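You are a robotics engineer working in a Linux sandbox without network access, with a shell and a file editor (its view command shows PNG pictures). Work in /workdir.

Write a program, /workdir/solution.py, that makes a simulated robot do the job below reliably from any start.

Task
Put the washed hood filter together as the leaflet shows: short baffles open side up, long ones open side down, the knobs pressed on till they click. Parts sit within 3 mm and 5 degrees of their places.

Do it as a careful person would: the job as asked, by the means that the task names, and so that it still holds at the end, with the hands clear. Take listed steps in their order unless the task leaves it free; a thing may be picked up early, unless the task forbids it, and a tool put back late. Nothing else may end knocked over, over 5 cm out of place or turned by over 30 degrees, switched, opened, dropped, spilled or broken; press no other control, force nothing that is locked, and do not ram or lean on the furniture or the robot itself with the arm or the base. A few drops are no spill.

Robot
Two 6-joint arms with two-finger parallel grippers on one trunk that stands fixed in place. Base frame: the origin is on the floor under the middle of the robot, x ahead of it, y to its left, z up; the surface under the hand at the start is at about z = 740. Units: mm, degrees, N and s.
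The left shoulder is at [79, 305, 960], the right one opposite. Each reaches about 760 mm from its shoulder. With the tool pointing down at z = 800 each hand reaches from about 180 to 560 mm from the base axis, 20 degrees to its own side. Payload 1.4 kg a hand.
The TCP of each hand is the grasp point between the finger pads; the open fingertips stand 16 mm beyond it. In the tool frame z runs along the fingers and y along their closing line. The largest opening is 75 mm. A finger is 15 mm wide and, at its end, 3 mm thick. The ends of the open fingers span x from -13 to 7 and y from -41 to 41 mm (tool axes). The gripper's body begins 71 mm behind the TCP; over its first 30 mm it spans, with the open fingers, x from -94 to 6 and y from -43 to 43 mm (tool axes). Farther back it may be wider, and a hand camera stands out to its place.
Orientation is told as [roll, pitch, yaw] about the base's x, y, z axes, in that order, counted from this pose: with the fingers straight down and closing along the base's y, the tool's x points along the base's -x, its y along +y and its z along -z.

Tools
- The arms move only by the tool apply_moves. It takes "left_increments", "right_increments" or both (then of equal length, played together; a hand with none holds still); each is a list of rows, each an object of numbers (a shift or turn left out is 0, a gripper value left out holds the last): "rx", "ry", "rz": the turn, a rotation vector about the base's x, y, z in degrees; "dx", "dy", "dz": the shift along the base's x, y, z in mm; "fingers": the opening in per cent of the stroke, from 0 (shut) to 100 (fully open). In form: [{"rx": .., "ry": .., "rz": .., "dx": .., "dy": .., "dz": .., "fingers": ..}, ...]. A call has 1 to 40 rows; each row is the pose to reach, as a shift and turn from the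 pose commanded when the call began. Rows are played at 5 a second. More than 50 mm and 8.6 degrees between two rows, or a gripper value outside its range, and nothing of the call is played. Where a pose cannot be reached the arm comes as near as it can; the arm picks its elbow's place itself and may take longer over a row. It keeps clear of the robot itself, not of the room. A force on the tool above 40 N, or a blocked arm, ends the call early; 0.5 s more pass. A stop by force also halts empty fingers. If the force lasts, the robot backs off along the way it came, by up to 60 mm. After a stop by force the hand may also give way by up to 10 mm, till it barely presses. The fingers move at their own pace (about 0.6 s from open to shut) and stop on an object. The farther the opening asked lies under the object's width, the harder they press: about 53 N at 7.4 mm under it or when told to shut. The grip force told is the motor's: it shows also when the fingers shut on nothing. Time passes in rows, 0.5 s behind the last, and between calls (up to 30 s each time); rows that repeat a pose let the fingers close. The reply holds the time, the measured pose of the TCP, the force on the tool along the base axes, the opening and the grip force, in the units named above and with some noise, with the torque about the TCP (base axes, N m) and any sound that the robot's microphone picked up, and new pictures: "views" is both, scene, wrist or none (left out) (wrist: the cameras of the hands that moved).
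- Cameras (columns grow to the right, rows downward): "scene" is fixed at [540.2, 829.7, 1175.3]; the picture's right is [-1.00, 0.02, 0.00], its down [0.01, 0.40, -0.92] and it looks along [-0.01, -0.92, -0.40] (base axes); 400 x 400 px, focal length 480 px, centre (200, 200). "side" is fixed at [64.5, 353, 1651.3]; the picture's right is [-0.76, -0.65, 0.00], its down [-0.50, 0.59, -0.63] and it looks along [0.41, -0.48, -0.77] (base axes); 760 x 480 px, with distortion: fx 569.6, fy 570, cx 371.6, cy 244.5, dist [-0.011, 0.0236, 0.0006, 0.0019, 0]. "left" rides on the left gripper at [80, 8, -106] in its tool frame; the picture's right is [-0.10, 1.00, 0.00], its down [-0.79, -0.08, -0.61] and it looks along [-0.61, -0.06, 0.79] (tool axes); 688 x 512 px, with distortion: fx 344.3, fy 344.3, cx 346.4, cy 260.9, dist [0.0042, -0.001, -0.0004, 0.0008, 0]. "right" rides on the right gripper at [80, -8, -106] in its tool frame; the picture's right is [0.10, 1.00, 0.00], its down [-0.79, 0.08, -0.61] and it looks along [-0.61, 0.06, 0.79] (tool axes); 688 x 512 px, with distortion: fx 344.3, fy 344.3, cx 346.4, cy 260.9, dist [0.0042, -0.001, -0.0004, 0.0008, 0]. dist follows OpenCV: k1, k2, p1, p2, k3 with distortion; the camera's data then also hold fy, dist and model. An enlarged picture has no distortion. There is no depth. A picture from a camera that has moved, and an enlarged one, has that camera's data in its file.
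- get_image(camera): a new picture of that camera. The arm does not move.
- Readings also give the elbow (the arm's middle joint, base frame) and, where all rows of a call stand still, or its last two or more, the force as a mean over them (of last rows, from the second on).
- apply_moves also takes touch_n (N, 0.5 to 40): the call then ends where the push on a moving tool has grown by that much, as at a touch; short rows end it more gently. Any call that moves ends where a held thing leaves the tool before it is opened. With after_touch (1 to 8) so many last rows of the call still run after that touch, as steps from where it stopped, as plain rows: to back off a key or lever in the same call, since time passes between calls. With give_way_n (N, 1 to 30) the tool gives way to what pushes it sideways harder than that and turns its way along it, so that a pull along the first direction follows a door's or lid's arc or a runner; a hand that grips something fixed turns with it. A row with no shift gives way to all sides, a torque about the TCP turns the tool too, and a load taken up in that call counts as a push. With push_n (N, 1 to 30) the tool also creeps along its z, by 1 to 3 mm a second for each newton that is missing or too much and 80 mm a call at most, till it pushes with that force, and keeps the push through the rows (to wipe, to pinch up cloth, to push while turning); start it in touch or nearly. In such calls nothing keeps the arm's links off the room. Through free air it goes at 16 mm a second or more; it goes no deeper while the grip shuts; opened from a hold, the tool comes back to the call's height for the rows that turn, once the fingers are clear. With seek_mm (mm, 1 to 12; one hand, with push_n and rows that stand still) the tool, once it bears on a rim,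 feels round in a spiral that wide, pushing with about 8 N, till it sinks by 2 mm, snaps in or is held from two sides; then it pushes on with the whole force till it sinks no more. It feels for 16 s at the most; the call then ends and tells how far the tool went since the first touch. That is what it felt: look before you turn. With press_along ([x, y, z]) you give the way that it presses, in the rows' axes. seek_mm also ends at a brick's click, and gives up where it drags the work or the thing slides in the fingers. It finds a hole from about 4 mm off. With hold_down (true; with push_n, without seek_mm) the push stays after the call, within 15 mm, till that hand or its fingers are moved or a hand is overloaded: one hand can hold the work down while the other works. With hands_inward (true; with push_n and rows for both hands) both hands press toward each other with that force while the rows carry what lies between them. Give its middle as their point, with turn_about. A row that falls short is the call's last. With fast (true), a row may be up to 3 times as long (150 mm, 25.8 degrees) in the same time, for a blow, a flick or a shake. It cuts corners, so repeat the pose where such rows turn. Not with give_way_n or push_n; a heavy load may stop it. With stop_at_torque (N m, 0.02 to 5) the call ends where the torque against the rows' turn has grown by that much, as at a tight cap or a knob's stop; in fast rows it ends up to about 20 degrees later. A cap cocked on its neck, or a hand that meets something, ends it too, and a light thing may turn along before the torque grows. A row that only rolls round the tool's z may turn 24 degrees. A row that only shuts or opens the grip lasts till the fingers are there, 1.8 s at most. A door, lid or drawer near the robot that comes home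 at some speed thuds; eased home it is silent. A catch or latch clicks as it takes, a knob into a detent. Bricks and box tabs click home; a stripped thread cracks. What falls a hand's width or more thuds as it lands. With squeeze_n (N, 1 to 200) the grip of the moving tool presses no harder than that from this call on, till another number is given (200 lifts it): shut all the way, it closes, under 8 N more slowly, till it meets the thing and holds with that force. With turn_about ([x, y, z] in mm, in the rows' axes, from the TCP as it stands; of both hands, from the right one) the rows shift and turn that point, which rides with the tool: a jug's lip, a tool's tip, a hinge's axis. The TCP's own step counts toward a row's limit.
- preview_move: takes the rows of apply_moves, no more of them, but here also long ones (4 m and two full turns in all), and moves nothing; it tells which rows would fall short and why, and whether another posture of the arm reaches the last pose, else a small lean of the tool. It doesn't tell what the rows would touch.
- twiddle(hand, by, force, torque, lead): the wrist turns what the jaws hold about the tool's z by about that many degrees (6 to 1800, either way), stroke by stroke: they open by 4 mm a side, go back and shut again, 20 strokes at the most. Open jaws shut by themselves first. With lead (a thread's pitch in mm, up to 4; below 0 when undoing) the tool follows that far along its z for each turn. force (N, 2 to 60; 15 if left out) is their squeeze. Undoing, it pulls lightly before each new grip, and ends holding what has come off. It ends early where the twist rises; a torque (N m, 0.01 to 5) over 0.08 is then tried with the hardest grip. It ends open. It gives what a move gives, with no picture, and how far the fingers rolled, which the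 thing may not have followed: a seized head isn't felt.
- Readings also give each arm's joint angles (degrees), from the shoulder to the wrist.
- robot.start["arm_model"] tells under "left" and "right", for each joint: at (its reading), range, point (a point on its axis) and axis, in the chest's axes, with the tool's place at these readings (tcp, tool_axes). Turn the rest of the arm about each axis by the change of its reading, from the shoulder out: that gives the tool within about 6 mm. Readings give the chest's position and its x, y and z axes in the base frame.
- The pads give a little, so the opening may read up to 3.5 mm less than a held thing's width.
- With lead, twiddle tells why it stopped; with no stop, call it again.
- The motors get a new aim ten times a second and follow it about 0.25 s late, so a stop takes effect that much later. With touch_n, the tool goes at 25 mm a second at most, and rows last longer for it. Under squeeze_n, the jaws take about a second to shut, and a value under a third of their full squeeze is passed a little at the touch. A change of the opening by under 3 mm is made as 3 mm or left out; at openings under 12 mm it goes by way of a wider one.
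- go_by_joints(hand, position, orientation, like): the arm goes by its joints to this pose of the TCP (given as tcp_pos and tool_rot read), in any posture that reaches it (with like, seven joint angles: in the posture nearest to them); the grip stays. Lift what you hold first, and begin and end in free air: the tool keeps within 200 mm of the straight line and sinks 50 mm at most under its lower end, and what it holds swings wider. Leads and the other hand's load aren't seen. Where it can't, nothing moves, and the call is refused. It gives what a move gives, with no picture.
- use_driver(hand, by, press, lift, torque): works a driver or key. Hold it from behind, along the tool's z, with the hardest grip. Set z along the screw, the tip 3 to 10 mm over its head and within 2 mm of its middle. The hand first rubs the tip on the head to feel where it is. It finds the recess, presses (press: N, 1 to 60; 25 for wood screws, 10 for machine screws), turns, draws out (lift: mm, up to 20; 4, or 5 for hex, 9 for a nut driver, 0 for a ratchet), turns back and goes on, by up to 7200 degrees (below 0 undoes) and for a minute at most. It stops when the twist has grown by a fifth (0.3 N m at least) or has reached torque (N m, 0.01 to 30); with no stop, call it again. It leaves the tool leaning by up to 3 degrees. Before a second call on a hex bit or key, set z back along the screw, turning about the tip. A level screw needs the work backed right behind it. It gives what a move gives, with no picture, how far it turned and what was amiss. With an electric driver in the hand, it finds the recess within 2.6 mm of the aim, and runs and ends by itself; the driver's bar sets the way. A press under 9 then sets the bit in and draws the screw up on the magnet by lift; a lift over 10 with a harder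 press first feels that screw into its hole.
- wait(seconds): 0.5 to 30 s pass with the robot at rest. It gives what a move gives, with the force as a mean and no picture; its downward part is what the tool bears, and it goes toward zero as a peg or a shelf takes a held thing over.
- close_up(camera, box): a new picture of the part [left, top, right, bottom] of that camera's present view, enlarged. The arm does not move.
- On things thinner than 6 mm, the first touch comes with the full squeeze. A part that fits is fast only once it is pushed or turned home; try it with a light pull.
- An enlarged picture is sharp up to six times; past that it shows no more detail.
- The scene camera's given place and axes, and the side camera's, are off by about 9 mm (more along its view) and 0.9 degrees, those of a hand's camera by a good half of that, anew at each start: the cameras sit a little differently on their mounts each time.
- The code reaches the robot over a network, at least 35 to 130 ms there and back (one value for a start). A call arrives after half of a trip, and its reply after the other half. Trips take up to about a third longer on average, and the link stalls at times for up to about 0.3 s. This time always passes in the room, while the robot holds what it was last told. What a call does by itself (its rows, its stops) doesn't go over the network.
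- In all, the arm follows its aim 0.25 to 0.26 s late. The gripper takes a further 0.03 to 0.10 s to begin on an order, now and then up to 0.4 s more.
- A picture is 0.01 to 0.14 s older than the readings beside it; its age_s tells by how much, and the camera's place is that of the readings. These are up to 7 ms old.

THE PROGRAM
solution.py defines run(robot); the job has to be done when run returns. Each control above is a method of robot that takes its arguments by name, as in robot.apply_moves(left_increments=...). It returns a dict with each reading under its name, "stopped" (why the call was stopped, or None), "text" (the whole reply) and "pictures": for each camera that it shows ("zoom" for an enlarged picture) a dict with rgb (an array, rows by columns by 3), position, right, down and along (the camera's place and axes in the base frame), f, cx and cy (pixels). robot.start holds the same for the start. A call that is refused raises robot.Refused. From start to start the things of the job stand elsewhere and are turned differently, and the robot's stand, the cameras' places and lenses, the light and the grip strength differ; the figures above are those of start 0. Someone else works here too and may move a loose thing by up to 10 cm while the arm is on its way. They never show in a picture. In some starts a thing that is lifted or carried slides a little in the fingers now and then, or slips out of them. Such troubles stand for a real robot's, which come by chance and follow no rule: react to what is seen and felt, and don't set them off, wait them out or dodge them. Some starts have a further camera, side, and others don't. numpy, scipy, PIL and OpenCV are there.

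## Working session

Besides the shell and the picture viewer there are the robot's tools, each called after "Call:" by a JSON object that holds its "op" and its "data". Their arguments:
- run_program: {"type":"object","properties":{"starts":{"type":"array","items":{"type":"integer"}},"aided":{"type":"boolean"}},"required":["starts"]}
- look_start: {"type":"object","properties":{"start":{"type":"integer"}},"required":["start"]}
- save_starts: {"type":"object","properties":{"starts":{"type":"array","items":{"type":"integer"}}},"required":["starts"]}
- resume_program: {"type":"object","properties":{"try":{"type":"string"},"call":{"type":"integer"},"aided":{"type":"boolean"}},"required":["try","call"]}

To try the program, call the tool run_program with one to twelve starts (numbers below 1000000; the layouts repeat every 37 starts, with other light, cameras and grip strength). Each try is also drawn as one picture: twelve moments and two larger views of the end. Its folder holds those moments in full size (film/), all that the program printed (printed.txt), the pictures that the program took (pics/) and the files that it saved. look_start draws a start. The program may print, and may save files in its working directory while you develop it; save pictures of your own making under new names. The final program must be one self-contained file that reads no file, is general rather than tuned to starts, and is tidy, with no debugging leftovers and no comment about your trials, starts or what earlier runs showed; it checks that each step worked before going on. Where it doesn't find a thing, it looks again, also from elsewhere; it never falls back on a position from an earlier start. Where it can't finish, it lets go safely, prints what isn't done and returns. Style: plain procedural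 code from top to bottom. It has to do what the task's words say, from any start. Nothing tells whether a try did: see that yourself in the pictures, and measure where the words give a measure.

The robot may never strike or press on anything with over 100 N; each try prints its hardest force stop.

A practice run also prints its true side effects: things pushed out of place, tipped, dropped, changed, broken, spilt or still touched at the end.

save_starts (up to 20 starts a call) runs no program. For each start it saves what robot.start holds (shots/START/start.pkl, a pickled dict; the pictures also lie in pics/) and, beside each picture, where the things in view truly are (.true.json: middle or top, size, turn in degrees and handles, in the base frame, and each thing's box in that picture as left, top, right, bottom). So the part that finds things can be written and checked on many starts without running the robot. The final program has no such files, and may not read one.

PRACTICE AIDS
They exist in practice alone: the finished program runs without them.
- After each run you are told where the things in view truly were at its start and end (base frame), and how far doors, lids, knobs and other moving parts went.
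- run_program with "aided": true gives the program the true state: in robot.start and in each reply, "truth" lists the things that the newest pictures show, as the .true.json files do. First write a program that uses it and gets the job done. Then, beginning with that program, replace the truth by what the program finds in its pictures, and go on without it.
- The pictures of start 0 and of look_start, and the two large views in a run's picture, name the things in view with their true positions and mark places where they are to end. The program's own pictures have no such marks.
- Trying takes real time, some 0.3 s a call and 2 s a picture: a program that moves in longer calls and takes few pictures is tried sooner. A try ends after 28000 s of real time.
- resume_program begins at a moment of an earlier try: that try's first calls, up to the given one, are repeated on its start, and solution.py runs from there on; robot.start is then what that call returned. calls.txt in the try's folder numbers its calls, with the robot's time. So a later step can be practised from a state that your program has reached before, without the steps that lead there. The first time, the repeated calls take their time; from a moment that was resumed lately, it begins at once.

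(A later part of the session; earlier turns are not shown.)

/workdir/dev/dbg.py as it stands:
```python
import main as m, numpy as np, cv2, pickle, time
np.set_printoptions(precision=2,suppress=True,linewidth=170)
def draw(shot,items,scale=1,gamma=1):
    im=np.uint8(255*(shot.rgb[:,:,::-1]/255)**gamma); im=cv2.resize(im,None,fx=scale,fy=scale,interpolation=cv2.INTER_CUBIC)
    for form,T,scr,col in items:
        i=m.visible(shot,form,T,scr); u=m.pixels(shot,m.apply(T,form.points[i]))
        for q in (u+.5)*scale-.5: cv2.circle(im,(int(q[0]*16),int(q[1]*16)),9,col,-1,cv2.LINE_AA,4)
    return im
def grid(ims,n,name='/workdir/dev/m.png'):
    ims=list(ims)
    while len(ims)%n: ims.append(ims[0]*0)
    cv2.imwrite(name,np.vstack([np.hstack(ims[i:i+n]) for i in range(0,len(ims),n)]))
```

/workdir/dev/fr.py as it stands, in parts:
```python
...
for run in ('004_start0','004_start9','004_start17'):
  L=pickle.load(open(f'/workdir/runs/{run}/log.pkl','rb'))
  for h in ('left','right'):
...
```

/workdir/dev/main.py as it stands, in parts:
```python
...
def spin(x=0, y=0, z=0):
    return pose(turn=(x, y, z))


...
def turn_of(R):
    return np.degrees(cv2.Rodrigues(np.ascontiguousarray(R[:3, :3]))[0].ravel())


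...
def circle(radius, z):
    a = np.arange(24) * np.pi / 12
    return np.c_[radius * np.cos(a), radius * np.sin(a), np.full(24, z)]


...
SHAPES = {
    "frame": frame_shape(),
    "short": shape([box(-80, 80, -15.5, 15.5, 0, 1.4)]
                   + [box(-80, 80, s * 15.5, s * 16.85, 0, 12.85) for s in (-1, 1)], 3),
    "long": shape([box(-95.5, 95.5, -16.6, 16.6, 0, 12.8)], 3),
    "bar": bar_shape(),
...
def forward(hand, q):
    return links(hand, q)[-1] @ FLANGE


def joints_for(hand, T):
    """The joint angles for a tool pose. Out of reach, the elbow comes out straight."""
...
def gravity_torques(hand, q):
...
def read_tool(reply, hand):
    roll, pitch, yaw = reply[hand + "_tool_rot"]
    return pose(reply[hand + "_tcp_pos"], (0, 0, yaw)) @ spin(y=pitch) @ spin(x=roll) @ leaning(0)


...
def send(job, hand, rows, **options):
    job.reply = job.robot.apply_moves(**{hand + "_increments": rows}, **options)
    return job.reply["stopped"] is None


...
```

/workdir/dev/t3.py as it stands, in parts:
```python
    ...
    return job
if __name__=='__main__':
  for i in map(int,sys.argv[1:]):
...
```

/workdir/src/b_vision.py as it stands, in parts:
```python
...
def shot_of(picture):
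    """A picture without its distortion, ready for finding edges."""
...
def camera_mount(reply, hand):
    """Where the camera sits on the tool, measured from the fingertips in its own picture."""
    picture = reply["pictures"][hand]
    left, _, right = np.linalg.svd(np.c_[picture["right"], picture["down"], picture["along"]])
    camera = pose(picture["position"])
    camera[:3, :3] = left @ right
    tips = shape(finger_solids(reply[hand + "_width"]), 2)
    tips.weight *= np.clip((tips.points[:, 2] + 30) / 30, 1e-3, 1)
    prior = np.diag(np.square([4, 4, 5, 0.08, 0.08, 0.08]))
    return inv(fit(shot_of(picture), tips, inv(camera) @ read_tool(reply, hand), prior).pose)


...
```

```bash
cd /workdir/dev; cat >> dbg.py <<'E'
_L={}
def load(run):
    if run not in _L: _L[run]=pickle.load(open(f'/workdir/runs/{run}/log.pkl','rb'))
    return _L[run]
def picture(L,n):
    p=dict(list(L['calls'][n][2]['pictures'].values())[0]); p['rgb']=cv2.imdecode(p['rgb'],1); return p
def show(run,ids,crop=None,scale=1,n=2,gamma=.8,both=True,flip=True):
    ims=[]
    for i in ids:
        r,i=i if isinstance(i,tuple) else (run,i)
        L=load(r); t=L['tracks'][i]; shot=m.shot_of(picture(L,t['call'])); items=[]
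        for u in L['tracks']:
            if u['call']==t['call'] and (u is t or both and u['ok']): items.append((m.SHAPES[u['kind']],u['T'],u['scr'],(0,255,0) if u is t else (255,255,0)))
        im=draw(shot,items,scale,gamma)
        if crop: im=im[int(crop[1]*scale):int(crop[3]*scale),int(crop[0]*scale):int(crop[2]*scale)]
        if flip: im=im[::-1,::-1].copy()
        cv2.putText(im,f"#{i} {t['score']:.2f}",(5,18),0,.6,(0,255,255),2); ims.append(im)
    grid(ims,n)
E
python -c "
from dbg import *
show('007_start3',[45,47,51,53],crop=(100,0,600,400),scale=1.5)
for r in ('007_start3','007_start5'):
  L=load(r)
  for n,(name,kw,d) in enumerate(L['calls']):
    if 'truth' in d and n>40 and n<180:
        t=[(x['centre'],x['yaw'],x['tilt'],x['foot_top_z']) for x in d['truth'] if x['name']=='short baffle' and x['centre'][1]<100]
        if t and t!=globals().get('p'): print(n,t)
        p=t
print(L['calls'][30][2]['text'])
"; sed -n '/SURVEY/,$p' ../runs/007_start5/trace.txt | cut -c1-150 | head -50
```

```text
41 [([561.0, -56.0, 773.0], -90.0, 1, [766.0, 780.0])]
43 [([561.0, -57.0, 773.0], -90.0, 1, [766.0, 780.0])]
44 [([563.0, -55.0, 754.0], -90.0, 0, [748.0, 761.0])]
57 [([563.0, -54.0, 755.0], -90.0, 0, [748.0, 761.0])]
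58 [([555.0, -58.0, 787.0], -90.0, 2, [778.0, 797.0])]
59 [([564.0, -60.0, 813.0], -90.0, 1, [805.0, 821.0])]
61 [([509.0, -83.0, 899.0], -63.0, 9, [881.0, 917.0])]
63 [([315.0, -384.0, 905.0], -89.0, 18, [874.0, 937.0])]
64 [([313.0, -384.0, 905.0], -89.0, 18, [874.0, 937.0])]
67 [([528.0, -159.0, 894.0], -73.0, 8, [876.0, 911.0])]
69 [([312.0, -380.0, 905.0], -88.0, 18, [874.0, 937.0])]
70 [([311.0, -380.0, 905.0], -88.0, 18, [874.0, 937.0])]
72 [([311.0, -380.0, 905.0], -88.0, 18, [873.0, 937.0])]
73 [([423.0, -155.0, 901.0], -67.0, 18, [870.0, 933.0])]
75 [([316.0, -381.0, 905.0], -88.0, 17, [874.0, 936.0])]
76 [([315.0, -381.0, 905.0], -88.0, 17, [874.0, 935.0])]
77 [([315.0, -381.0, 905.0], -88.0, 18, [874.0, 936.0])]
78 [([314.0, -381.0, 904.0], -88.0, 18, [873.0, 936.0])]
79 [([314.0, -381.0, 904.0], -88.0, 18, [873.0, 935.0])]
80 [([314.0, -381.0, 904.0], -87.0, 18, [873.0, 935.0])]
81 [([317.0, -147.0, 904.0], -57.0, 29, [859.0, 949.0])]
83 [([536.0, -313.0, 898.0], -89.0, 14, [873.0, 924.0])]
85 [([314.0, -382.0, 902.0], -88.0, 19, [870.0, 934.0])]
86 [([313.0, -382.0, 902.0], -88.0, 19, [870.0, 934.0])]
88 [([313.0, -382.0, 902.0], -87.0, 19, [869.0, 934.0])]
89 [([429.0, -314.0, 902.0], -89.0, 25, [863.0, 942.0])]
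91 [([316.0, -381.0, 902.0], -87.0, 19, [870.0, 934.0])]
92 [([315.0, -381.0, 902.0], -87.0, 19, [869.0, 934.0])]
95 [([313.0, -312.0, 903.0], -89.0, 30, [857.0, 948.0])]
97 [([313.0, -312.0, 903.0], -89.0, 30, [857.0, 949.0])]
98 [([313.0, -312.0, 903.0], -89.0, 30, [857.0, 948.0])]
99 [([313.0, -312.0, 903.0], -89.0, 30, [857.0, 949.0])]
100 [([526.0, -462.0, 893.0], -105.0, 10, [872.0, 913.0])]
101 [([527.0, -462.0, 892.0], -105.0, 10, [871.0, 912.0])]
102 [([310.0, -382.0, 899.0], -86.0, 20, [865.0, 934.0])]
103 [([310.0, -382.0, 900.0], -86.0, 20, [865.0, 934.0])]
105 [([310.0, -381.0, 899.0], -86.0, 21, [865.0, 934.0])]
106 [([420.0, -470.0, 897.0], -111.0, 21, [862.0, 931.0])]
107 [([420.0, -470.0, 897.0], -111.0, 21, [862.0, 932.0])]
108 [([314.0, -381.0, 901.0], -86.0, 19, [868.0, 934.0])]
109 [([314.0, -381.0, 901.0], -86.0, 20, [867.0, 934.0])]
111 [([313.0, -479.0, 901.0], -120.0, 31, [854.0, 948.0])]
112 [([313.0, -479.0, 901.0], -120.0, 31, [855.0, 948.0])]
113 [([314.0, -380.0, 899.0], -86.0, 20, [865.0, 933.0])]
116 [([313.0, -380.0, 899.0], -86.0, 20, [865.0, 933.0])]
117 [([314.0, -379.0, 899.0], -86.0, 20, [865.0, 933.0])]
118 [([313.0, -380.0, 899.0], -86.0, 20, [864.0, 933.0])]
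119 [([313.0, -380.0, 899.0], -86.0, 21, [864.0, 933.0])]
121 [([313.0, -379.0, 899.0], -86.0, 21, [864.0, 933.0])]
123 [([313.0, -380.0, 898.0], -86.0, 21, [864.0, 933.0])]
124 [([313.0, -379.0, 898.0], -86.0, 21, [864.0, 933.0])]
126 [([313.0, -380.0, 898.0], -86.0, 21, [863.0, 933.0])]
128 [([313.0, -380.0, 898.0], -86.0, 21, [863.0, 933.0]), ([560.0, -52.0, 795.0], -90.0, 1, [788.0, 803.0])]
129 [([313.0, -379.0, 898.0], -86.0, 21, [863.0, 933.0]), ([560.0, -52.0, 795.0], -90.0, 1, [788.0, 803.0])]
130 [([313.0, -379.0, 898.0], -86.0, 21, [862.0, 933.0]), ([561.0, -54.0, 775.0], -90.0, 0, [768.0, 781.0])]
131 [([313.0, -380.0, 898.0], -86.0, 21, [863.0, 933.0]), ([561.0, -55.0, 775.0], -90.0, 0, [768.0, 782.0])]
132 [([313.0, -380.0, 898.0], -86.0, 21, [863.0, 933.0]), ([560.0, -55.0, 775.0], -90.0, 0, [768.0, 782.0])]
134 [([313.0, -380.0, 898.0], -86.0, 21, [862.0, 933.0]), ([562.0, -56.0, 773.0], -90.0, 0, [767.0, 780.0])]
135 [([313.0, -380.0, 898.0], -85.0, 21, [862.0, 933.0]), ([562.0, -56.0, 773.0], -90.0, 1, [766.0, 780.0])]
136 [([312.0, -379.0, 897.0], -86.0, 22, [862.0, 933.0]), ([562.0, -57.0, 773.0], -90.0, 1, [766.0, 780.0])]
137 [([312.0, -379.0, 897.0], -86.0, 22, [862.0, 933.0]), ([563.0, -55.0, 754.0], -90.0, 0, [748.0, 761.0])]
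139 [([312.0, -380.0, 897.0], -86.0, 22, [862.0, 933.0]), ([563.0, -55.0, 754.0], -90.0, 0, [748.0, 761.0])]
140 [([313.0, -379.0, 897.0], -86.0, 22, [861.0, 933.0]), ([563.0, -55.0, 754.0], -90.0, 0, [748.0, 761.0])]
142 [([312.0, -380.0, 897.0], -86.0, 22, [861.0, 933.0]), ([563.0, -55.0, 754.0], -90.0, 0, [748.0, 761.0])]
143 [([312.0, -379.0, 897.0], -86.0, 22, [861.0, 933.0]), ([563.0, -55.0, 754.0], -90.0, 0, [748.0, 761.0])]
146 [([312.0, -380.0, 897.0], -86.0, 22, [860.0, 933.0]), ([563.0, -55.0, 754.0], -90.0, 0, [748.0, 761.0])]
148 [([312.0, -379.0, 896.0], -86.0, 22, [860.0, 932.0]), ([563.0, -55.0, 754.0], -90.0, 0, [748.0, 761.0]), ([560.0, 0.0, 792.0], -90.0, 1, [784.0, 799.0])]
149 [([312.0, -379.0, 896.0], -86.0, 22, [860.0, 933.0]), ([563.0, -55.0, 754.0], -90.0, 0, [748.0, 761.0]), ([560.0, 0.0, 792.0], -90.0, 1, [784.0, 799.0])]
150 [([312.0, -379.0, 896.0], -85.0, 22, [860.0, 933.0]), ([563.0, -55.0, 754.0], -90.0, 0, [748.0, 761.0]), ([562.0, -3.0, 772.0], -90.0, 0, [765.0, 779.0])]
151 [([312.0, -379.0, 896.0], -85.0, 22, [860.0, 933.0]), ([563.0, -55.0, 754.0], -90.0, 0, [748.0, 761.0]), ([563.0, -2.0, 776.0], -90.0, 1, [770.0, 783.0])]
152 [([313.0, -379.0, 896.0], -85.0, 22, [860.0, 933.0]), ([563.0, -55.0, 754.0], -90.0, 0, [748.0, 761.0]), ([561.0, -4.0, 770.0], -90.0, 0, [763.0, 777.0])]
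153 [([312.0, -380.0, 896.0], -86.0, 22, [859.0, 933.0]), ([563.0, -55.0, 754.0], -90.0, 0, [748.0, 761.0]), ([564.0, -3.0, 778.0], -90.0, 0, [771.0, 785.0])]
155 [([312.0, -380.0, 896.0], -86.0, 22, [859.0, 933.0]), ([563.0, -55.0, 754.0], -90.0, 0, [748.0, 761.0]), ([563.0, -3.0, 773.0], -90.0, 0, [766.0, 780.0])]
156 [([312.0, -380.0, 896.0], -86.0, 22, [859.0, 933.0]), ([563.0, -55.0, 754.0], -90.0, 0, [748.0, 761.0]), ([562.0, -2.0, 775.0], -90.0, 1, [768.0, 782.0])]
157 [([311.0, -380.0, 896.0], -86.0, 23, [859.0, 933.0]), ([563.0, -55.0, 754.0], -90.0, 0, [748.0, 761.0]), ([564.0, -3.0, 774.0], -90.0, 0, [767.0, 781.0])]
158 [([311.0, -379.0, 895.0], -85.0, 23, [858.0, 932.0]), ([563.0, -55.0, 754.0], -90.0, 0, [748.0, 761.0]), ([561.0, -3.0, 774.0], -90.0, 0, [767.0, 781.0])]
160 [([311.0, -380.0, 895.0], -86.0, 23, [858.0, 933.0]), ([563.0, -55.0, 754.0], -90.0, 0, [748.0, 761.0]), ([565.0, -4.0, 779.0], -90.0, 0, [773.0, 786.0])]
161 [([311.0, -379.0, 896.0], -86.0, 23, [859.0, 933.0]), ([563.0, -55.0, 754.0], -90.0, 0, [748.0, 761.0]), ([562.0, -3.0, 771.0], -90.0, 0, [765.0, 778.0])]
162 [([311.0, -379.0, 896.0], -85.0, 23, [858.0, 933.0]), ([563.0, -55.0, 754.0], -90.0, 0, [748.0, 761.0]), ([562.0, -1.0, 774.0], -90.0, 1, [767.0, 781.0])]
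163 [([311.0, -379.0, 895.0], -86.0, 23, [858.0, 933.0]), ([563.0, -55.0, 754.0], -90.0, 0, [748.0, 761.0]), ([564.0, -4.0, 779.0], -90.0, 0, [772.0, 785.0])]
165 [([311.0, -379.0, 895.0], -86.0, 23, [858.0, 933.0]), ([563.0, -55.0, 754.0], -90.0, 0, [748.0, 761.0]), ([563.0, -2.0, 774.0], -90.0, 0, [767.0, 781.0])]
166 [([311.0, -379.0, 895.0], -86.0, 23, [858.0, 933.0]), ([563.0, -55.0, 754.0], -90.0, 0, [748.0, 761.0]), ([561.0, -2.0, 776.0], -90.0, 1, [768.0, 783.0])]
167 [([311.0, -379.0, 895.0], -85.0, 23, [858.0, 933.0]), ([563.0, -55.0, 754.0], -90.0, 0, [748.0, 761.0]), ([563.0, -3.0, 774.0], -90.0, 0, [767.0, 780.0])]
168 [([312.0, -379.0, 895.0], -85.0, 23, [858.0, 933.0]), ([563.0, -55.0, 754.0], -90.0, 0, [748.0, 761.0]), ([563.0, -3.0, 776.0], -90.0, 0, [770.0, 783.0])]
169 [([311.0, -379.0, 895.0], -85.0, 23, [858.0, 933.0]), ([563.0, -55.0, 754.0], -90.0, 0, [748.0, 761.0]), ([562.0, -4.0, 776.0], -90.0, 0, [770.0, 783.0])]
170 [([311.0, -379.0, 895.0], -85.0, 23, [858.0, 933.0]), ([563.0, -55.0, 754.0], -90.0, 0, [748.0, 761.0]), ([562.0, -3.0, 755.0], -90.0, 0, [748.0, 761.0])]
171 [([311.0, -380.0, 895.0], -85.0, 23, [858.0, 933.0]), ([563.0, -55.0, 754.0], -90.0, 0, [748.0, 761.0]), ([562.0, -3.0, 754.0], -89.0, 0, [748.0, 761.0])]
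172 [([311.0, -379.0, 895.0], -85.0, 23, [858.0, 933.0]), ([563.0, -55.0, 754.0], -90.0, 0, [748.0, 761.0]), ([562.0, -3.0, 754.0], -89.0, 0, [748.0, 761.0])]
173 [([311.0, -379.0, 895.0], -85.0, 23, [857.0, 933.0]), ([563.0, -55.0, 754.0], -90.0, 0, [748.0, 761.0]), ([562.0, -3.0, 754.0], -89.0, 0, [748.0, 761.0])]
41 [([599.0, 5.0, 779.0], -89.0, 0, [772.0, 786.0])]
43 [([596.0, 7.0, 771.0], -90.0, 0, [764.0, 777.0])]
44 [([598.0, 7.0, 775.0], -89.0, 0, [769.0, 782.0])]
45 [([598.0, 7.0, 775.0], -89.0, 1, [768.0, 782.0])]
46 [([599.0, 8.0, 758.0], -89.0, 1, [750.0, 765.0])]
47 [([598.0, 8.0, 755.0], -89.0, 0, [748.0, 761.0])]
48 [([599.0, 8.0, 754.0], -89.0, 0, [748.0, 761.0])]
60 [([598.0, 8.0, 755.0], -89.0, 0, [748.0, 761.0])]
61 [([597.0, -97.0, 791.0], -90.0, 1, [784.0, 799.0])]
62 [([597.0, -97.0, 790.0], -90.0, 1, [783.0, 798.0])]
63 [([599.0, -95.0, 776.0], -89.0, 1, [769.0, 783.0])]
64 [([600.0, -96.0, 776.0], -89.0, 0, [769.0, 783.0])]
65 [([600.0, -97.0, 776.0], -89.0, 0, [769.0, 783.0])]
66 [([605.0, -95.0, 770.0], -89.0, 1, [761.0, 778.0])]
67 [([606.0, -95.0, 769.0], -89.0, 2, [759.0, 778.0])]
68 [([606.0, -95.0, 769.0], -89.0, 2, [761.0, 778.0])]
69 [([606.0, -95.0, 763.0], -88.0, 16, [748.0, 779.0])]
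70 [([604.0, -96.0, 763.0], -88.0, 14, [748.0, 779.0])]
77 [([604.0, -96.0, 764.0], -88.0, 13, [749.0, 779.0])]
78 [([601.0, -98.0, 791.0], -90.0, 10, [781.0, 801.0])]
80 [([603.0, -95.0, 777.0], -89.0, 10, [766.0, 787.0])]
81 [([597.0, -96.0, 771.0], -89.0, 10, [759.0, 783.0])]
82 [([603.0, -95.0, 776.0], -89.0, 10, [765.0, 786.0])]
83 [([598.0, -96.0, 770.0], -89.0, 10, [758.0, 781.0])]
85 [([601.0, -96.0, 778.0], -89.0, 9, [767.0, 789.0])]
86 [([600.0, -97.0, 772.0], -89.0, 9, [762.0, 783.0])]
87 [([601.0, -96.0, 778.0], -89.0, 9, [767.0, 788.0])]
88 [([601.0, -97.0, 774.0], -89.0, 9, [764.0, 785.0])]
89 [([601.0, -97.0, 774.0], -89.0, 9, [763.0, 785.0])]
92 [([600.0, -95.0, 766.0], -89.0, 4, [758.0, 775.0])]
93 [([600.0, -96.0, 761.0], -89.0, 4, [753.0, 769.0])]
94 [([600.0, -95.0, 754.0], -89.0, 0, [748.0, 761.0])]
106 [([600.0, -95.0, 755.0], -89.0, 1, [748.0, 761.0])]
107 [([592.0, -98.0, 788.0], -89.0, 2, [779.0, 797.0])]
108 [([599.0, -99.0, 813.0], -89.0, 1, [806.0, 821.0])]
110 [([541.0, -123.0, 885.0], -68.0, 10, [865.0, 905.0])]
112 [([529.0, -160.0, 883.0], -72.0, 10, [863.0, 903.0])]
113 [([529.0, -161.0, 883.0], -72.0, 10, [863.0, 903.0])]
114 [([323.0, -377.0, 909.0], -87.0, 19, [876.0, 941.0])]
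115 [([322.0, -377.0, 908.0], -87.0, 19, [875.0, 941.0])]
118 [([439.0, -152.0, 897.0], -65.0, 24, [858.0, 936.0])]
119 [([439.0, -152.0, 896.0], -65.0, 24, [857.0, 936.0])]
120 [([323.0, -377.0, 903.0], -86.0, 19, [870.0, 936.0])]
121 [([322.0, -377.0, 903.0], -86.0, 19, [870.0, 936.0])]
124 [([535.0, -312.0, 887.0], -88.0, 16, [859.0, 915.0])]
125 [([536.0, -312.0, 887.0], -88.0, 15, [859.0, 915.0])]
126 [([434.0, -310.0, 895.0], -87.0, 25, [855.0, 935.0])]
128 [([321.0, -149.0, 897.0], -56.0, 30, [851.0, 943.0])]
130 [([323.0, -379.0, 904.0], -86.0, 20, [869.0, 938.0])]
131 [([323.0, -379.0, 903.0], -86.0, 20, [869.0, 938.0])]
133 [([323.0, -379.0, 903.0], -85.0, 20, [869.0, 938.0])]
135 [([323.0, -379.0, 903.0], -86.0, 20, [869.0, 937.0])]
137 [([322.0, -379.0, 903.0], -86.0, 20, [868.0, 937.0])]
138 [([330.0, -315.0, 896.0], -88.0, 35, [844.0, 948.0])]
140 [([530.0, -461.0, 883.0], -105.0, 11, [861.0, 904.0])]
142 [([417.0, -466.0, 889.0], -110.0, 21, [854.0, 925.0])]
144 [([324.0, -377.0, 903.0], -86.0, 20, [869.0, 937.0])]
145 [([324.0, -377.0, 903.0], -86.0, 20, [868.0, 937.0])]
148 [([315.0, -475.0, 894.0], -120.0, 31, [846.0, 942.0])]
150 [([321.0, -377.0, 901.0], -86.0, 21, [866.0, 936.0])]
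151 [([321.0, -376.0, 901.0], -86.0, 21, [866.0, 936.0])]
155 [([320.0, -376.0, 901.0], -86.0, 21, [866.0, 936.0])]
157 [([320.0, -376.0, 900.0], -86.0, 21, [865.0, 936.0])]
160 [([509.0, -358.0, 796.0], -12.0, 5, [782.0, 809.0])]
162 [([470.0, -354.0, 888.0], -93.0, 21, [853.0, 923.0])]
164 [([428.0, -310.0, 893.0], -87.0, 28, [850.0, 936.0])]
166 [([542.0, -313.0, 885.0], -88.0, 16, [856.0, 914.0])]
168 [([418.0, -462.0, 888.0], -110.0, 23, [851.0, 926.0])]
170 [([533.0, -461.0, 881.0], -105.0, 12, [858.0, 904.0])]
171 [([534.0, -461.0, 881.0], -105.0, 11, [858.0, 903.0])]
172 [([324.0, -313.0, 895.0], -88.0, 37, [841.0, 948.0])]
174 [([318.0, -476.0, 891.0], -119.0, 32, [843.0, 939.0])]
176 [([428.0, -152.0, 891.0], -65.0, 28, [848.0, 935.0])]
178 [([530.0, -160.0, 879.0], -69.0, 13, [855.0, 903.0])]
179 [([531.0, -160.0, 879.0], -69.0, 13, [855.0, 903.0])]
t: 59.9
left_tcp_pos: [438.7, 323.6, 758.3]
left_tool_rot: [5.2, -34.4, 88.1]
left_wrist_force: [-4.6, 0.5, 1.5]
left_moment: [0.08, -0.09, 0.02]
left_width: 50.0
left_gripper_force: 0.2
left_joint angles: [5.0, 44.5, 0.0, 97.2, 46.6, 123.8, 97.2]
left_elbow: [264.3, 282.0, 1148.1]
right_tcp_pos: [301.4, -379.4, 929.3]
right_tool_rot: [0.0, -11.4, -3.4]
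right_wrist_force: [2.6, 0.2, 0.6]
right_moment: [0.01, 0.04, -0.01]
right_width: 75.1
right_gripper_force: 0.1
right_joint angles: [-17.6, -3.8, 0.0, 118.9, 53.8, 87.2, -14.0]
right_elbow: [62.9, -301.1, 1223.0]
left joints allow a turn about the tool's z of: [220.0, -20.0]
chest position: [0.0, 0.0, 959.9]
chest axes: [[1.0, 0.0, 0.0], [0.0, 1.0, 0.0], [0.0, 0.0, 1.0]]
  21 SURVEY True f[600.   3.] s[578. 349.] s[640. 353.] s[452. 349.] s[514. 353.] s[ 509. -357.] l[ 443. -362.] l[ 564. -395.] l[ 625. -408.] b[415.  
  21 FILL short [   0.  -104.1    3.5] t=44
  21  pick left short3 at [451.6 349.3 744.1] g=[31.3  0.  20.3] z=[-5.7  0.  -8.2]
  24      #32 l short3 ok 0.76 [ 1.8 -3.4 -1.3 -1.2  0.1  0.6]
  27     settle n=3 [-0.2  0.4  0.8]
  28      #34 l short3 ok 0.76 [-0.4 -1.3 -0.7 -1.   0.1  0.2]
  31     settle n=3 [ 5.6 -1.2  2.2]
  32   picked True w=32.9
  32  put left short3 to [ 0.  -0.   3.5] (False,)
  34      #35 l frame0 ok 0.63 [ 0.4  0.1 -0.3 -0.   0.2  0.2]
  34      #36 l short3* ok 0.60 [-0.3 -1.1  1.2 -0.8 -0.3  1. ]
  38     settle n=4 [ 1.7 -1.2  2.7]
  39      #37 l frame0 NO 0.59 [ 0.9  2.3 -0.4  0.   0.1  0.3]
  39      #38 l short3* ok 0.62 [ 0.1 -0.1  0.2 -0.4  0.  -0.1]
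  40      #39 l frame0 NO 0.59 [ 0.8  2.4 -0.5  0.   0.1  0.3]
  40      #40 l short3* ok 0.67 [ 0.3 -0.2  0.3 -1.   0.  -0. ]
  41      #41 l frame0 NO 0.59 [ 0.8  2.4 -0.5  0.   0.1  0.3]
  41      #42 l short3* ok 0.68 [ 0.   0.   0.1 -0.   0.  -0. ]
  42      #43 l frame0 ok 0.59 [ 0.8  2.4 -0.5  0.   0.1  0.3]
  42      #44 l short3* ok 0.68 [ 0.2 -0.1  0.1 -0.3 -0.1  0. ]
  45     settle n=3 [-0.1 -0.4  0.3]
  45    lined True [0.1 0.4 0.3 0.2 0.1 0. ] sd [1.1 0.2 0.5 0.4 0.2 0.1]
  47    lowered [-1.3 -0.8  1.2 -0.2  0.   0.2] F=[-10.3, 5.7, 0.9]
  50      #45 l frame0 ok 0.69 [ 1.1  0.7  0.9 -0.1 -0.1  0.2]
  50      #46 l short3 ok 0.77 [-1.8 -0.6  1.1 -0.4  0.1 -0. ]
  50   put True [ 0.7 -0.   4.6]
  50  pick right short3 at [601.4   3.1 748.2] g=[31.3 -0.  23.9] z=[-5.7  0.  -8.2]
  53      #47 r frame0 ok 0.72 [-0.4 -1.4  0.1 -0.1  0.  -0.3]
  53      #48 r short3 ok 0.78 [-0.8  0.3 -0.9  0.  -0.  -0.1]
  55     settle n=2 [ 0.6 -0.5 -0.2]
  56      #49 r frame0 ok 0.60 [ 0.3 -1.6  0.6  0.  -0.1 -0.1]
  56      #50 r short3 ok 0.75 [-0.6  0.5 -0.4  0.  -0.1 -0. ]
  59     settle n=3 [0.2 0.  2.1]
  60   picked True w=32.8
  60  put right short3 to [  -0.  -104.1    3.5] (True,)
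  62      #51 r frame0 ok 0.71 [ 1.1 -0.3  0.5  0.1 -0.1 -0.1]
  62      #52 r short3* ok 0.60 [-0.1  0.1 -0.3  0.4 -0.1 -0.5]
  64     settle n=2 [ 0.1 -0.2 -0.3]
  65      #53 r frame0 ok 0.66 [-0.4  0.5 -0.4  0.   0.   0. ]
  65      #54 r short3* ok 0.66 [ 0.   0.  -0.   0.2 -0.  -0. ]
  65    lined True [-0.3  0.6 -0.1 -0.  -0.1 -0.2] sd [0.7 0.1 0.4 0.4 0.1 0.1]
  68    lowered [-5.5 -0.8  5.8 -0.5  1.  -0. ] F=[-2.2, -0.6, 1.1]
  71      #55 r frame0 ok 0.71 [-0.5  1.1  0.3  0.1  0.   0.1]
  71      #56 r short3 ok 0.64 [ 5.1  0.8 12.3 -1.5  3.1  0.2]
  71   put False [  -2.  -105.5   13.4]
  71  pick right short3 at [ 599.5 -101.4  756.8] g=[30.2 -0.  24.3] z=[-4.7  0.  -8.8]
  73      #57 r frame0 ok 0.76 [ 0.1 -1.  -0.5  0.   0.1 -0.1]
  73      #58 r short3 ok 0.65 [-1.5  0.3  2.5 -1.3  0.6 -0.1]
  74     settle n=1 [ 0.1  0.1 -0.1]
  75      #59 r frame0 ok 0.69 [ 0.5 -0.1 -0.   0.2  0.  -0. ]
```

View /workdir/dev/m.png

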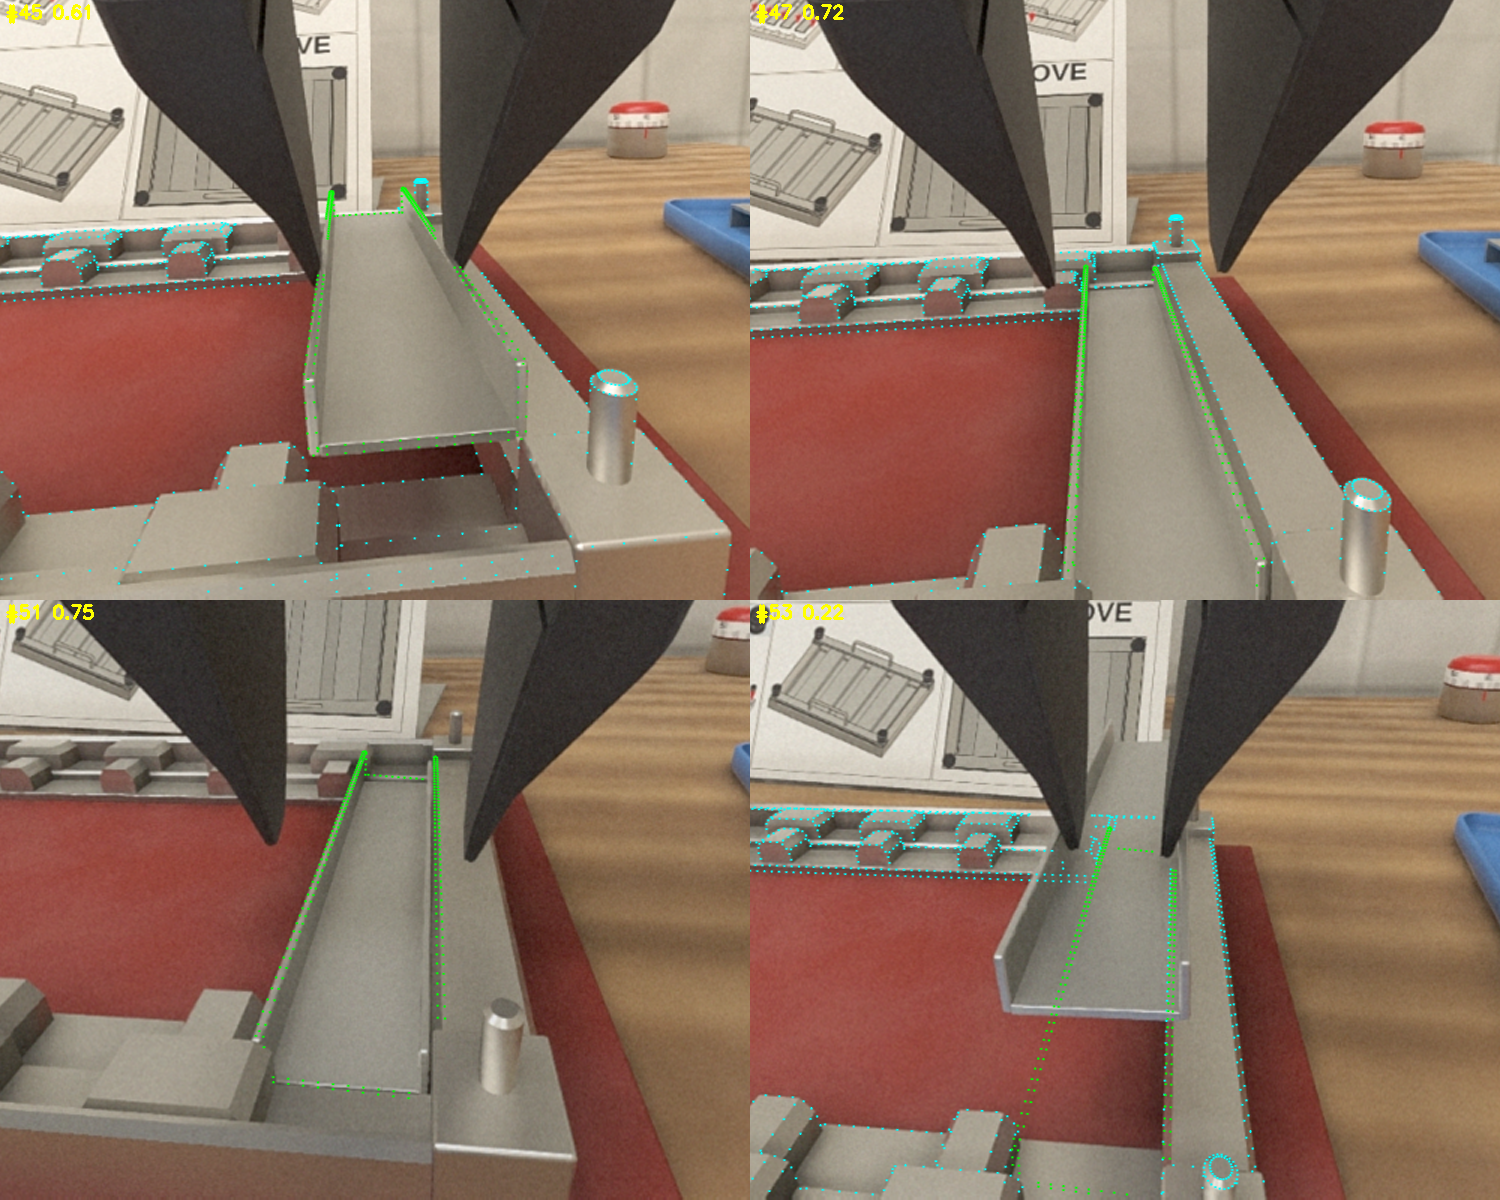

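```bash
cd /workdir/dev; cat > fric.py <<'E'
from dbg import *
import sys, matplotlib; matplotlib.use('Agg'); import matplotlib.pyplot as plt
def series(run,h):
    L=load(run); C=m.read_tool(L['calls'][0][2],h); out=[]; q=m.joints_for(h,C); qc=q
    for n,(name,kw,d) in enumerate(L['calls']):
        if name!='apply_moves' or h+'_increments' not in kw: continue
        P=[]
        for r in kw[h+'_increments']:
            T=m.spin(r.get('rx',0),r.get('ry',0),r.get('rz',0))@C; T[:3,3]=C[:3,3]+[r.get(k,0) for k in('dx','dy','dz')]; P.append(m.joints_for(h,T))
        C=T; q2=m.joints_for(h,m.read_tool(d,h)); out.append(dict(n=n,q0=q,q=q2,c0=qc,c=P[-1],path=np.array(P),tau=m.gravity_torques(h,q2),F=d[h+'_wrist_force'],t=d['t'],stop=d['stopped'],kw=kw)); q=q2; qc=P[-1]
    return out
if __name__=='__main__':
  fig,ax=plt.subplots(4,6,figsize=(18,10))
  for k,(run,h) in enumerate([(r,h) for r in sys.argv[1:] for h in m.HANDS]):
    S=series(run,h)
    for j in range(6):
        o=np.array([s['c'][j]-s['q'][j] for s in S]); tau=np.array([s['tau'][j] for s in S]); dq=np.array([s['q'][j]-s['q0'][j] for s in S])
        A=np.c_[np.ones(len(S)),tau]; b=np.linalg.lstsq(A,o,rcond=None)[0]
        ax[k,j].scatter(np.arcsinh(dq*3),o-A@b,c=np.abs(tau),s=12); ax[k,j].set_title(f'{h} j{j} {b.round(2)}'); ax[k,j].grid(); ax[k,j].set_ylim(-1.2,1.2)
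  plt.tight_layout(); plt.savefig('m.png',dpi=75)
E
python fric.py 007_start3 007_start5
```

```text
Traceback (most recent call last):
  File "/workdir/dev/fric.py", line 2, in <module>
    import sys, matplotlib; matplotlib.use('Agg'); import matplotlib.pyplot as plt
    ^^^^^^^^^^^^^^^^^^^^^^
ModuleNotFoundError: No module named 'matplotlib'
```

View /workdir/dev/m.png

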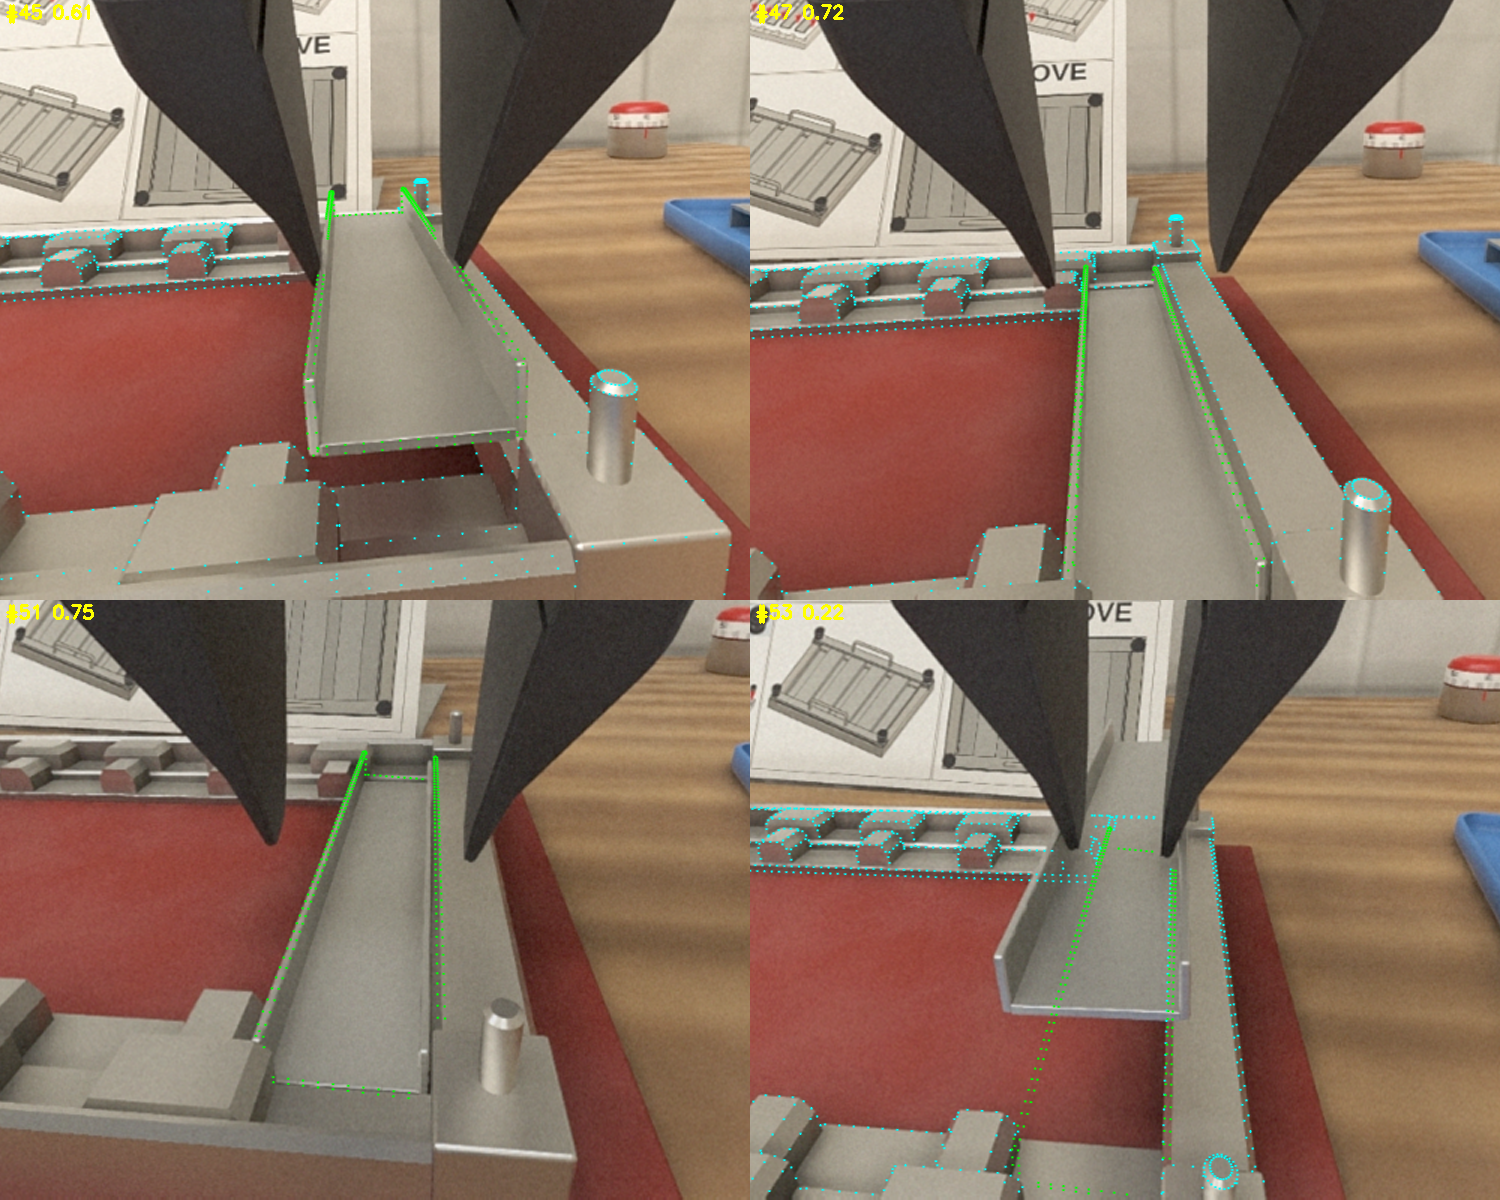

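```bash
cd /workdir/dev; cat >> dbg.py <<'E'
def plot(x,y,title='',c=None,xl=None,yl=None,size=(240,200),line=False):
    x=np.array(x,float);y=np.array(y,float); W,H=size; im=np.full((H,W,3),255,np.uint8)
    xl=xl or (x.min()-1e-6,x.max()+1e-6); yl=yl or (y.min()-1e-6,y.max()+1e-6)
    X=lambda v:int((v-xl[0])/(xl[1]-xl[0])*(W-10)+5); Y=lambda v:int(H-5-(v-yl[0])/(yl[1]-yl[0])*(H-10))
    cv2.line(im,(X(0),0),(X(0),H),(200,200,200)); cv2.line(im,(0,Y(0)),(W,Y(0)),(200,200,200)); cv2.rectangle(im,(0,0),(W-1,H-1),(0,0,0))
    c=np.zeros(len(x)) if c is None else (np.array(c)-np.min(c))/(np.ptp(c)+1e-9)
    for a,b,k in zip(x,y,c): cv2.circle(im,(X(a),Y(b)),2,(int(255*(1-k)),0,int(255*k)),-1)
    cv2.putText(im,title,(3,12),0,.4,(0,100,0),1); return im
E
sed -i 's/^import sys, matplotlib.*/import sys/' fric.py; sed -i '/^if __name__/,$d' fric.py; cat >> fric.py <<'E'
if __name__=='__main__':
  ims=[]
  for k,(run,h) in enumerate([(r,h) for r in sys.argv[1:] for h in m.HANDS]):
    S=series(run,h)
    for j in range(6):
        o=np.array([s['c'][j]-s['q'][j] for s in S]); tau=np.array([s['tau'][j] for s in S]); dq=np.array([s['q'][j]-s['q0'][j] for s in S])
        A=np.c_[np.ones(len(S)),tau*(j in(1,2,3))]; b=np.linalg.lstsq(A,o,rcond=None)[0]
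        ims.append(plot(np.arcsinh(dq*3),o-A@b,f'{h[0]} j{j} {b.round(2)}',np.abs(tau),(-5,5),(-1,1),(220,180)))
  grid(ims,6)
E
python fric.py 007_start3 007_start5
```

```text
(no output)
```

View /workdir/dev/m.png

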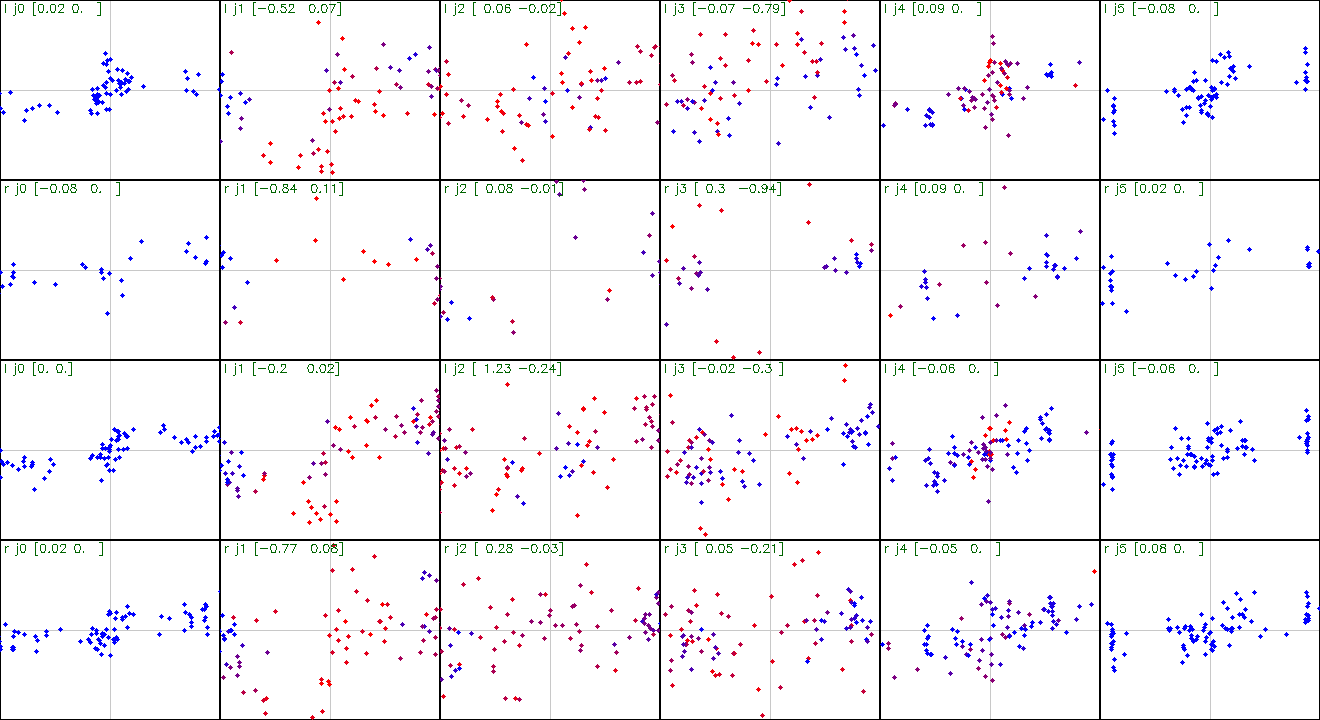

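```bash
cd /workdir/dev; cat > fric2.py <<'E'
from fric import *
from scipy.optimize import least_squares
def jac(h,q):
    T=m.forward(h,q); return np.array([np.r_[(m.forward(h,q+.01*e)-T)[:3,3],m.turn_of(m.forward(h,q+.01*e)@m.inv(T))]/.01 for e in np.eye(6)]).T
for run,h in (('007_start3','left'),('007_start5','left'),('007_start5','right')):
    S=series(run,h)
    for s in S: s['J']=jac(h,s['q']); s['Ji']=np.linalg.inv(s['J'])
    def res(x,full=False):
        out=[]
        for s in S:
            b=np.abs(x[:6]+x[6:12]*np.abs(s['tau'])); q=s['q0'].copy()
            for c in s['path']:
                c=c+s['Ji']@x[18:24]-x[12:18]*s['tau']; q=np.clip(q,c-b,c+b)
            out.append(s['J']@(s['q']-q))
        out=np.array(out)
        return out if full else np.r_[(out*[1,1,1,4,4,4]).ravel(),x[6:18]*3]
    r=least_squares(res,np.r_[[.2]*6,np.zeros(18)],loss='soft_l1',max_nfev=15); e=res(r.x,True)
    print(run,h,len(S),'b',r.x[:6],'b/tau',r.x[6:12],'\n sag',r.x[12:18],'off',r.x[18:],'\n mad',1.48*np.median(np.abs(e),0),'autocorr',[round(np.corrcoef(np.clip(e[1:,k],-2,2),np.clip(e[:-1,k],-2,2))[0,1],2) for k in range(3)])
    if run=='007_start3':
        for s,ee in zip(S,e):
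            if 148<s['n']<166: print(s['n'],len(s['path']),'dc',(s['c']-s['c0'])[:4],'dq',(s['q']-s['q0'])[:4],'res',ee[:3])
    z=[(m.forward(h,s['q'])-m.forward(h,s['q0']))[:3,3] for s in S if np.abs(s['c']-s['c0']).max()<1e-6]; print(' zero moves',np.array(z).std(0),len(z))
E
python fric2.py
```

```text
007_start3 left 84 b [0.13 0.06 0.38 0.28 0.18 0.19] b/tau [ 0.    0.03 -0.03 -0.17  0.08  0.  ] 
 sag [-0.   -0.02  0.03 -0.39 -0.32  0.  ] off [-1.31  0.36  0.6  -0.    0.08 -0.07] 
 mad [0.87 0.52 0.97 0.15 0.2  0.13] autocorr [np.float64(0.19), np.float64(0.48), np.float64(0.43)]
150 2 dc [ 0.48  1.48  1.64 -4.05] dq [ 0.33  1.38  2.3  -4.58] res [-1.14  0.51 -3.74]
151 1 dc [-0.41  0.08 -1.31  1.21] dq [-0.31  0.22 -1.51  1.52] res [-0.67 -0.09 -0.92]
152 1 dc [ 0.5  -0.72  1.6  -1.71] dq [ 0.31 -0.13  1.65 -1.73] res [-1.54 -0.01 -2.11]
153 1 dc [-0.4  -0.03 -1.49  1.42] dq [-0.22  0.04 -1.76  1.58] res [-0.23 -0.85  0.51]
155 1 dc [ 0.23  0.57  1.16 -0.95] dq [ 0.18 -0.11  1.42 -1.4 ] res [0.92 0.42 0.48]
156 1 dc [-0.32  0.36 -1.73  1.86] dq [-0.2   0.4  -1.56  1.96] res [-1.54 -0.02 -3.44]
157 1 dc [ 0.33 -0.82  1.24 -1.5 ] dq [ 0.19  0.03  0.33 -0.89] res [ 0.67  0.66 -0.93]
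158 1 dc [-0.39 -0.24  0.21  0.48] dq [-0.21 -0.63  1.09 -0.29] res [-0.93 -0.33 -1.41]
160 1 dc [ 0.37  1.16 -1.72  0.83] dq [ 0.19  0.5  -1.98  1.21] res [ 0.14  0.25 -0.31]
161 1 dc [-0.41 -0.21  1.67 -1.4 ] dq [-0.19  0.04  1.57 -1.36] res [-0.23 -0.08 -0.3 ]
162 1 dc [ 0.35 -0.39 -1.31  1.36] dq [ 0.18 -0.04 -0.57  0.72] res [ 0.18  1.02 -0.91]
163 1 dc [-0.38 -0.18 -0.04 -0.29] dq [-0.23 -0.2  -0.46  0.11] res [ 0.24 -0.49  1.33]
165 1 dc [ 0.39  0.65  1.19 -0.58] dq [ 0.2   0.17  0.71 -0.4 ] res [ 0.84  0.14 -0.49]
 zero moves [1.64 1.29 5.15] 6
007_start5 left 94 b [ 0.14 -0.03  0.77  0.22  0.18  0.15] b/tau [ 0.    0.04 -0.11 -0.09  0.13  0.  ] 
 sag [ 0.   -0.03  0.05 -0.44 -0.1   0.  ] off [-1.17  0.42  0.34  0.1   0.06 -0.04] 
 mad [1.12 0.57 0.83 0.16 0.22 0.13] autocorr [np.float64(0.18), np.float64(0.1), np.float64(0.09)]
 zero moves [0.96 0.68 0.93] 4
007_start5 right 92 b [ 0.13  0.16 -0.15  0.15  0.17  0.14] b/tau [-0.    0.03  0.08  0.2   0.22  0.  ] 
 sag [ 0.   -0.02 -0.02  0.13 -0.35  0.  ] off [ 0.05 -0.29  0.44  0.06 -0.1   0.1 ] 
 mad [1.37 0.68 1.43 0.14 0.31 0.16] autocorr [np.float64(0.4), np.float64(0.07), np.float64(0.42)]
 zero moves [2.82 2.25 3.63] 6
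```

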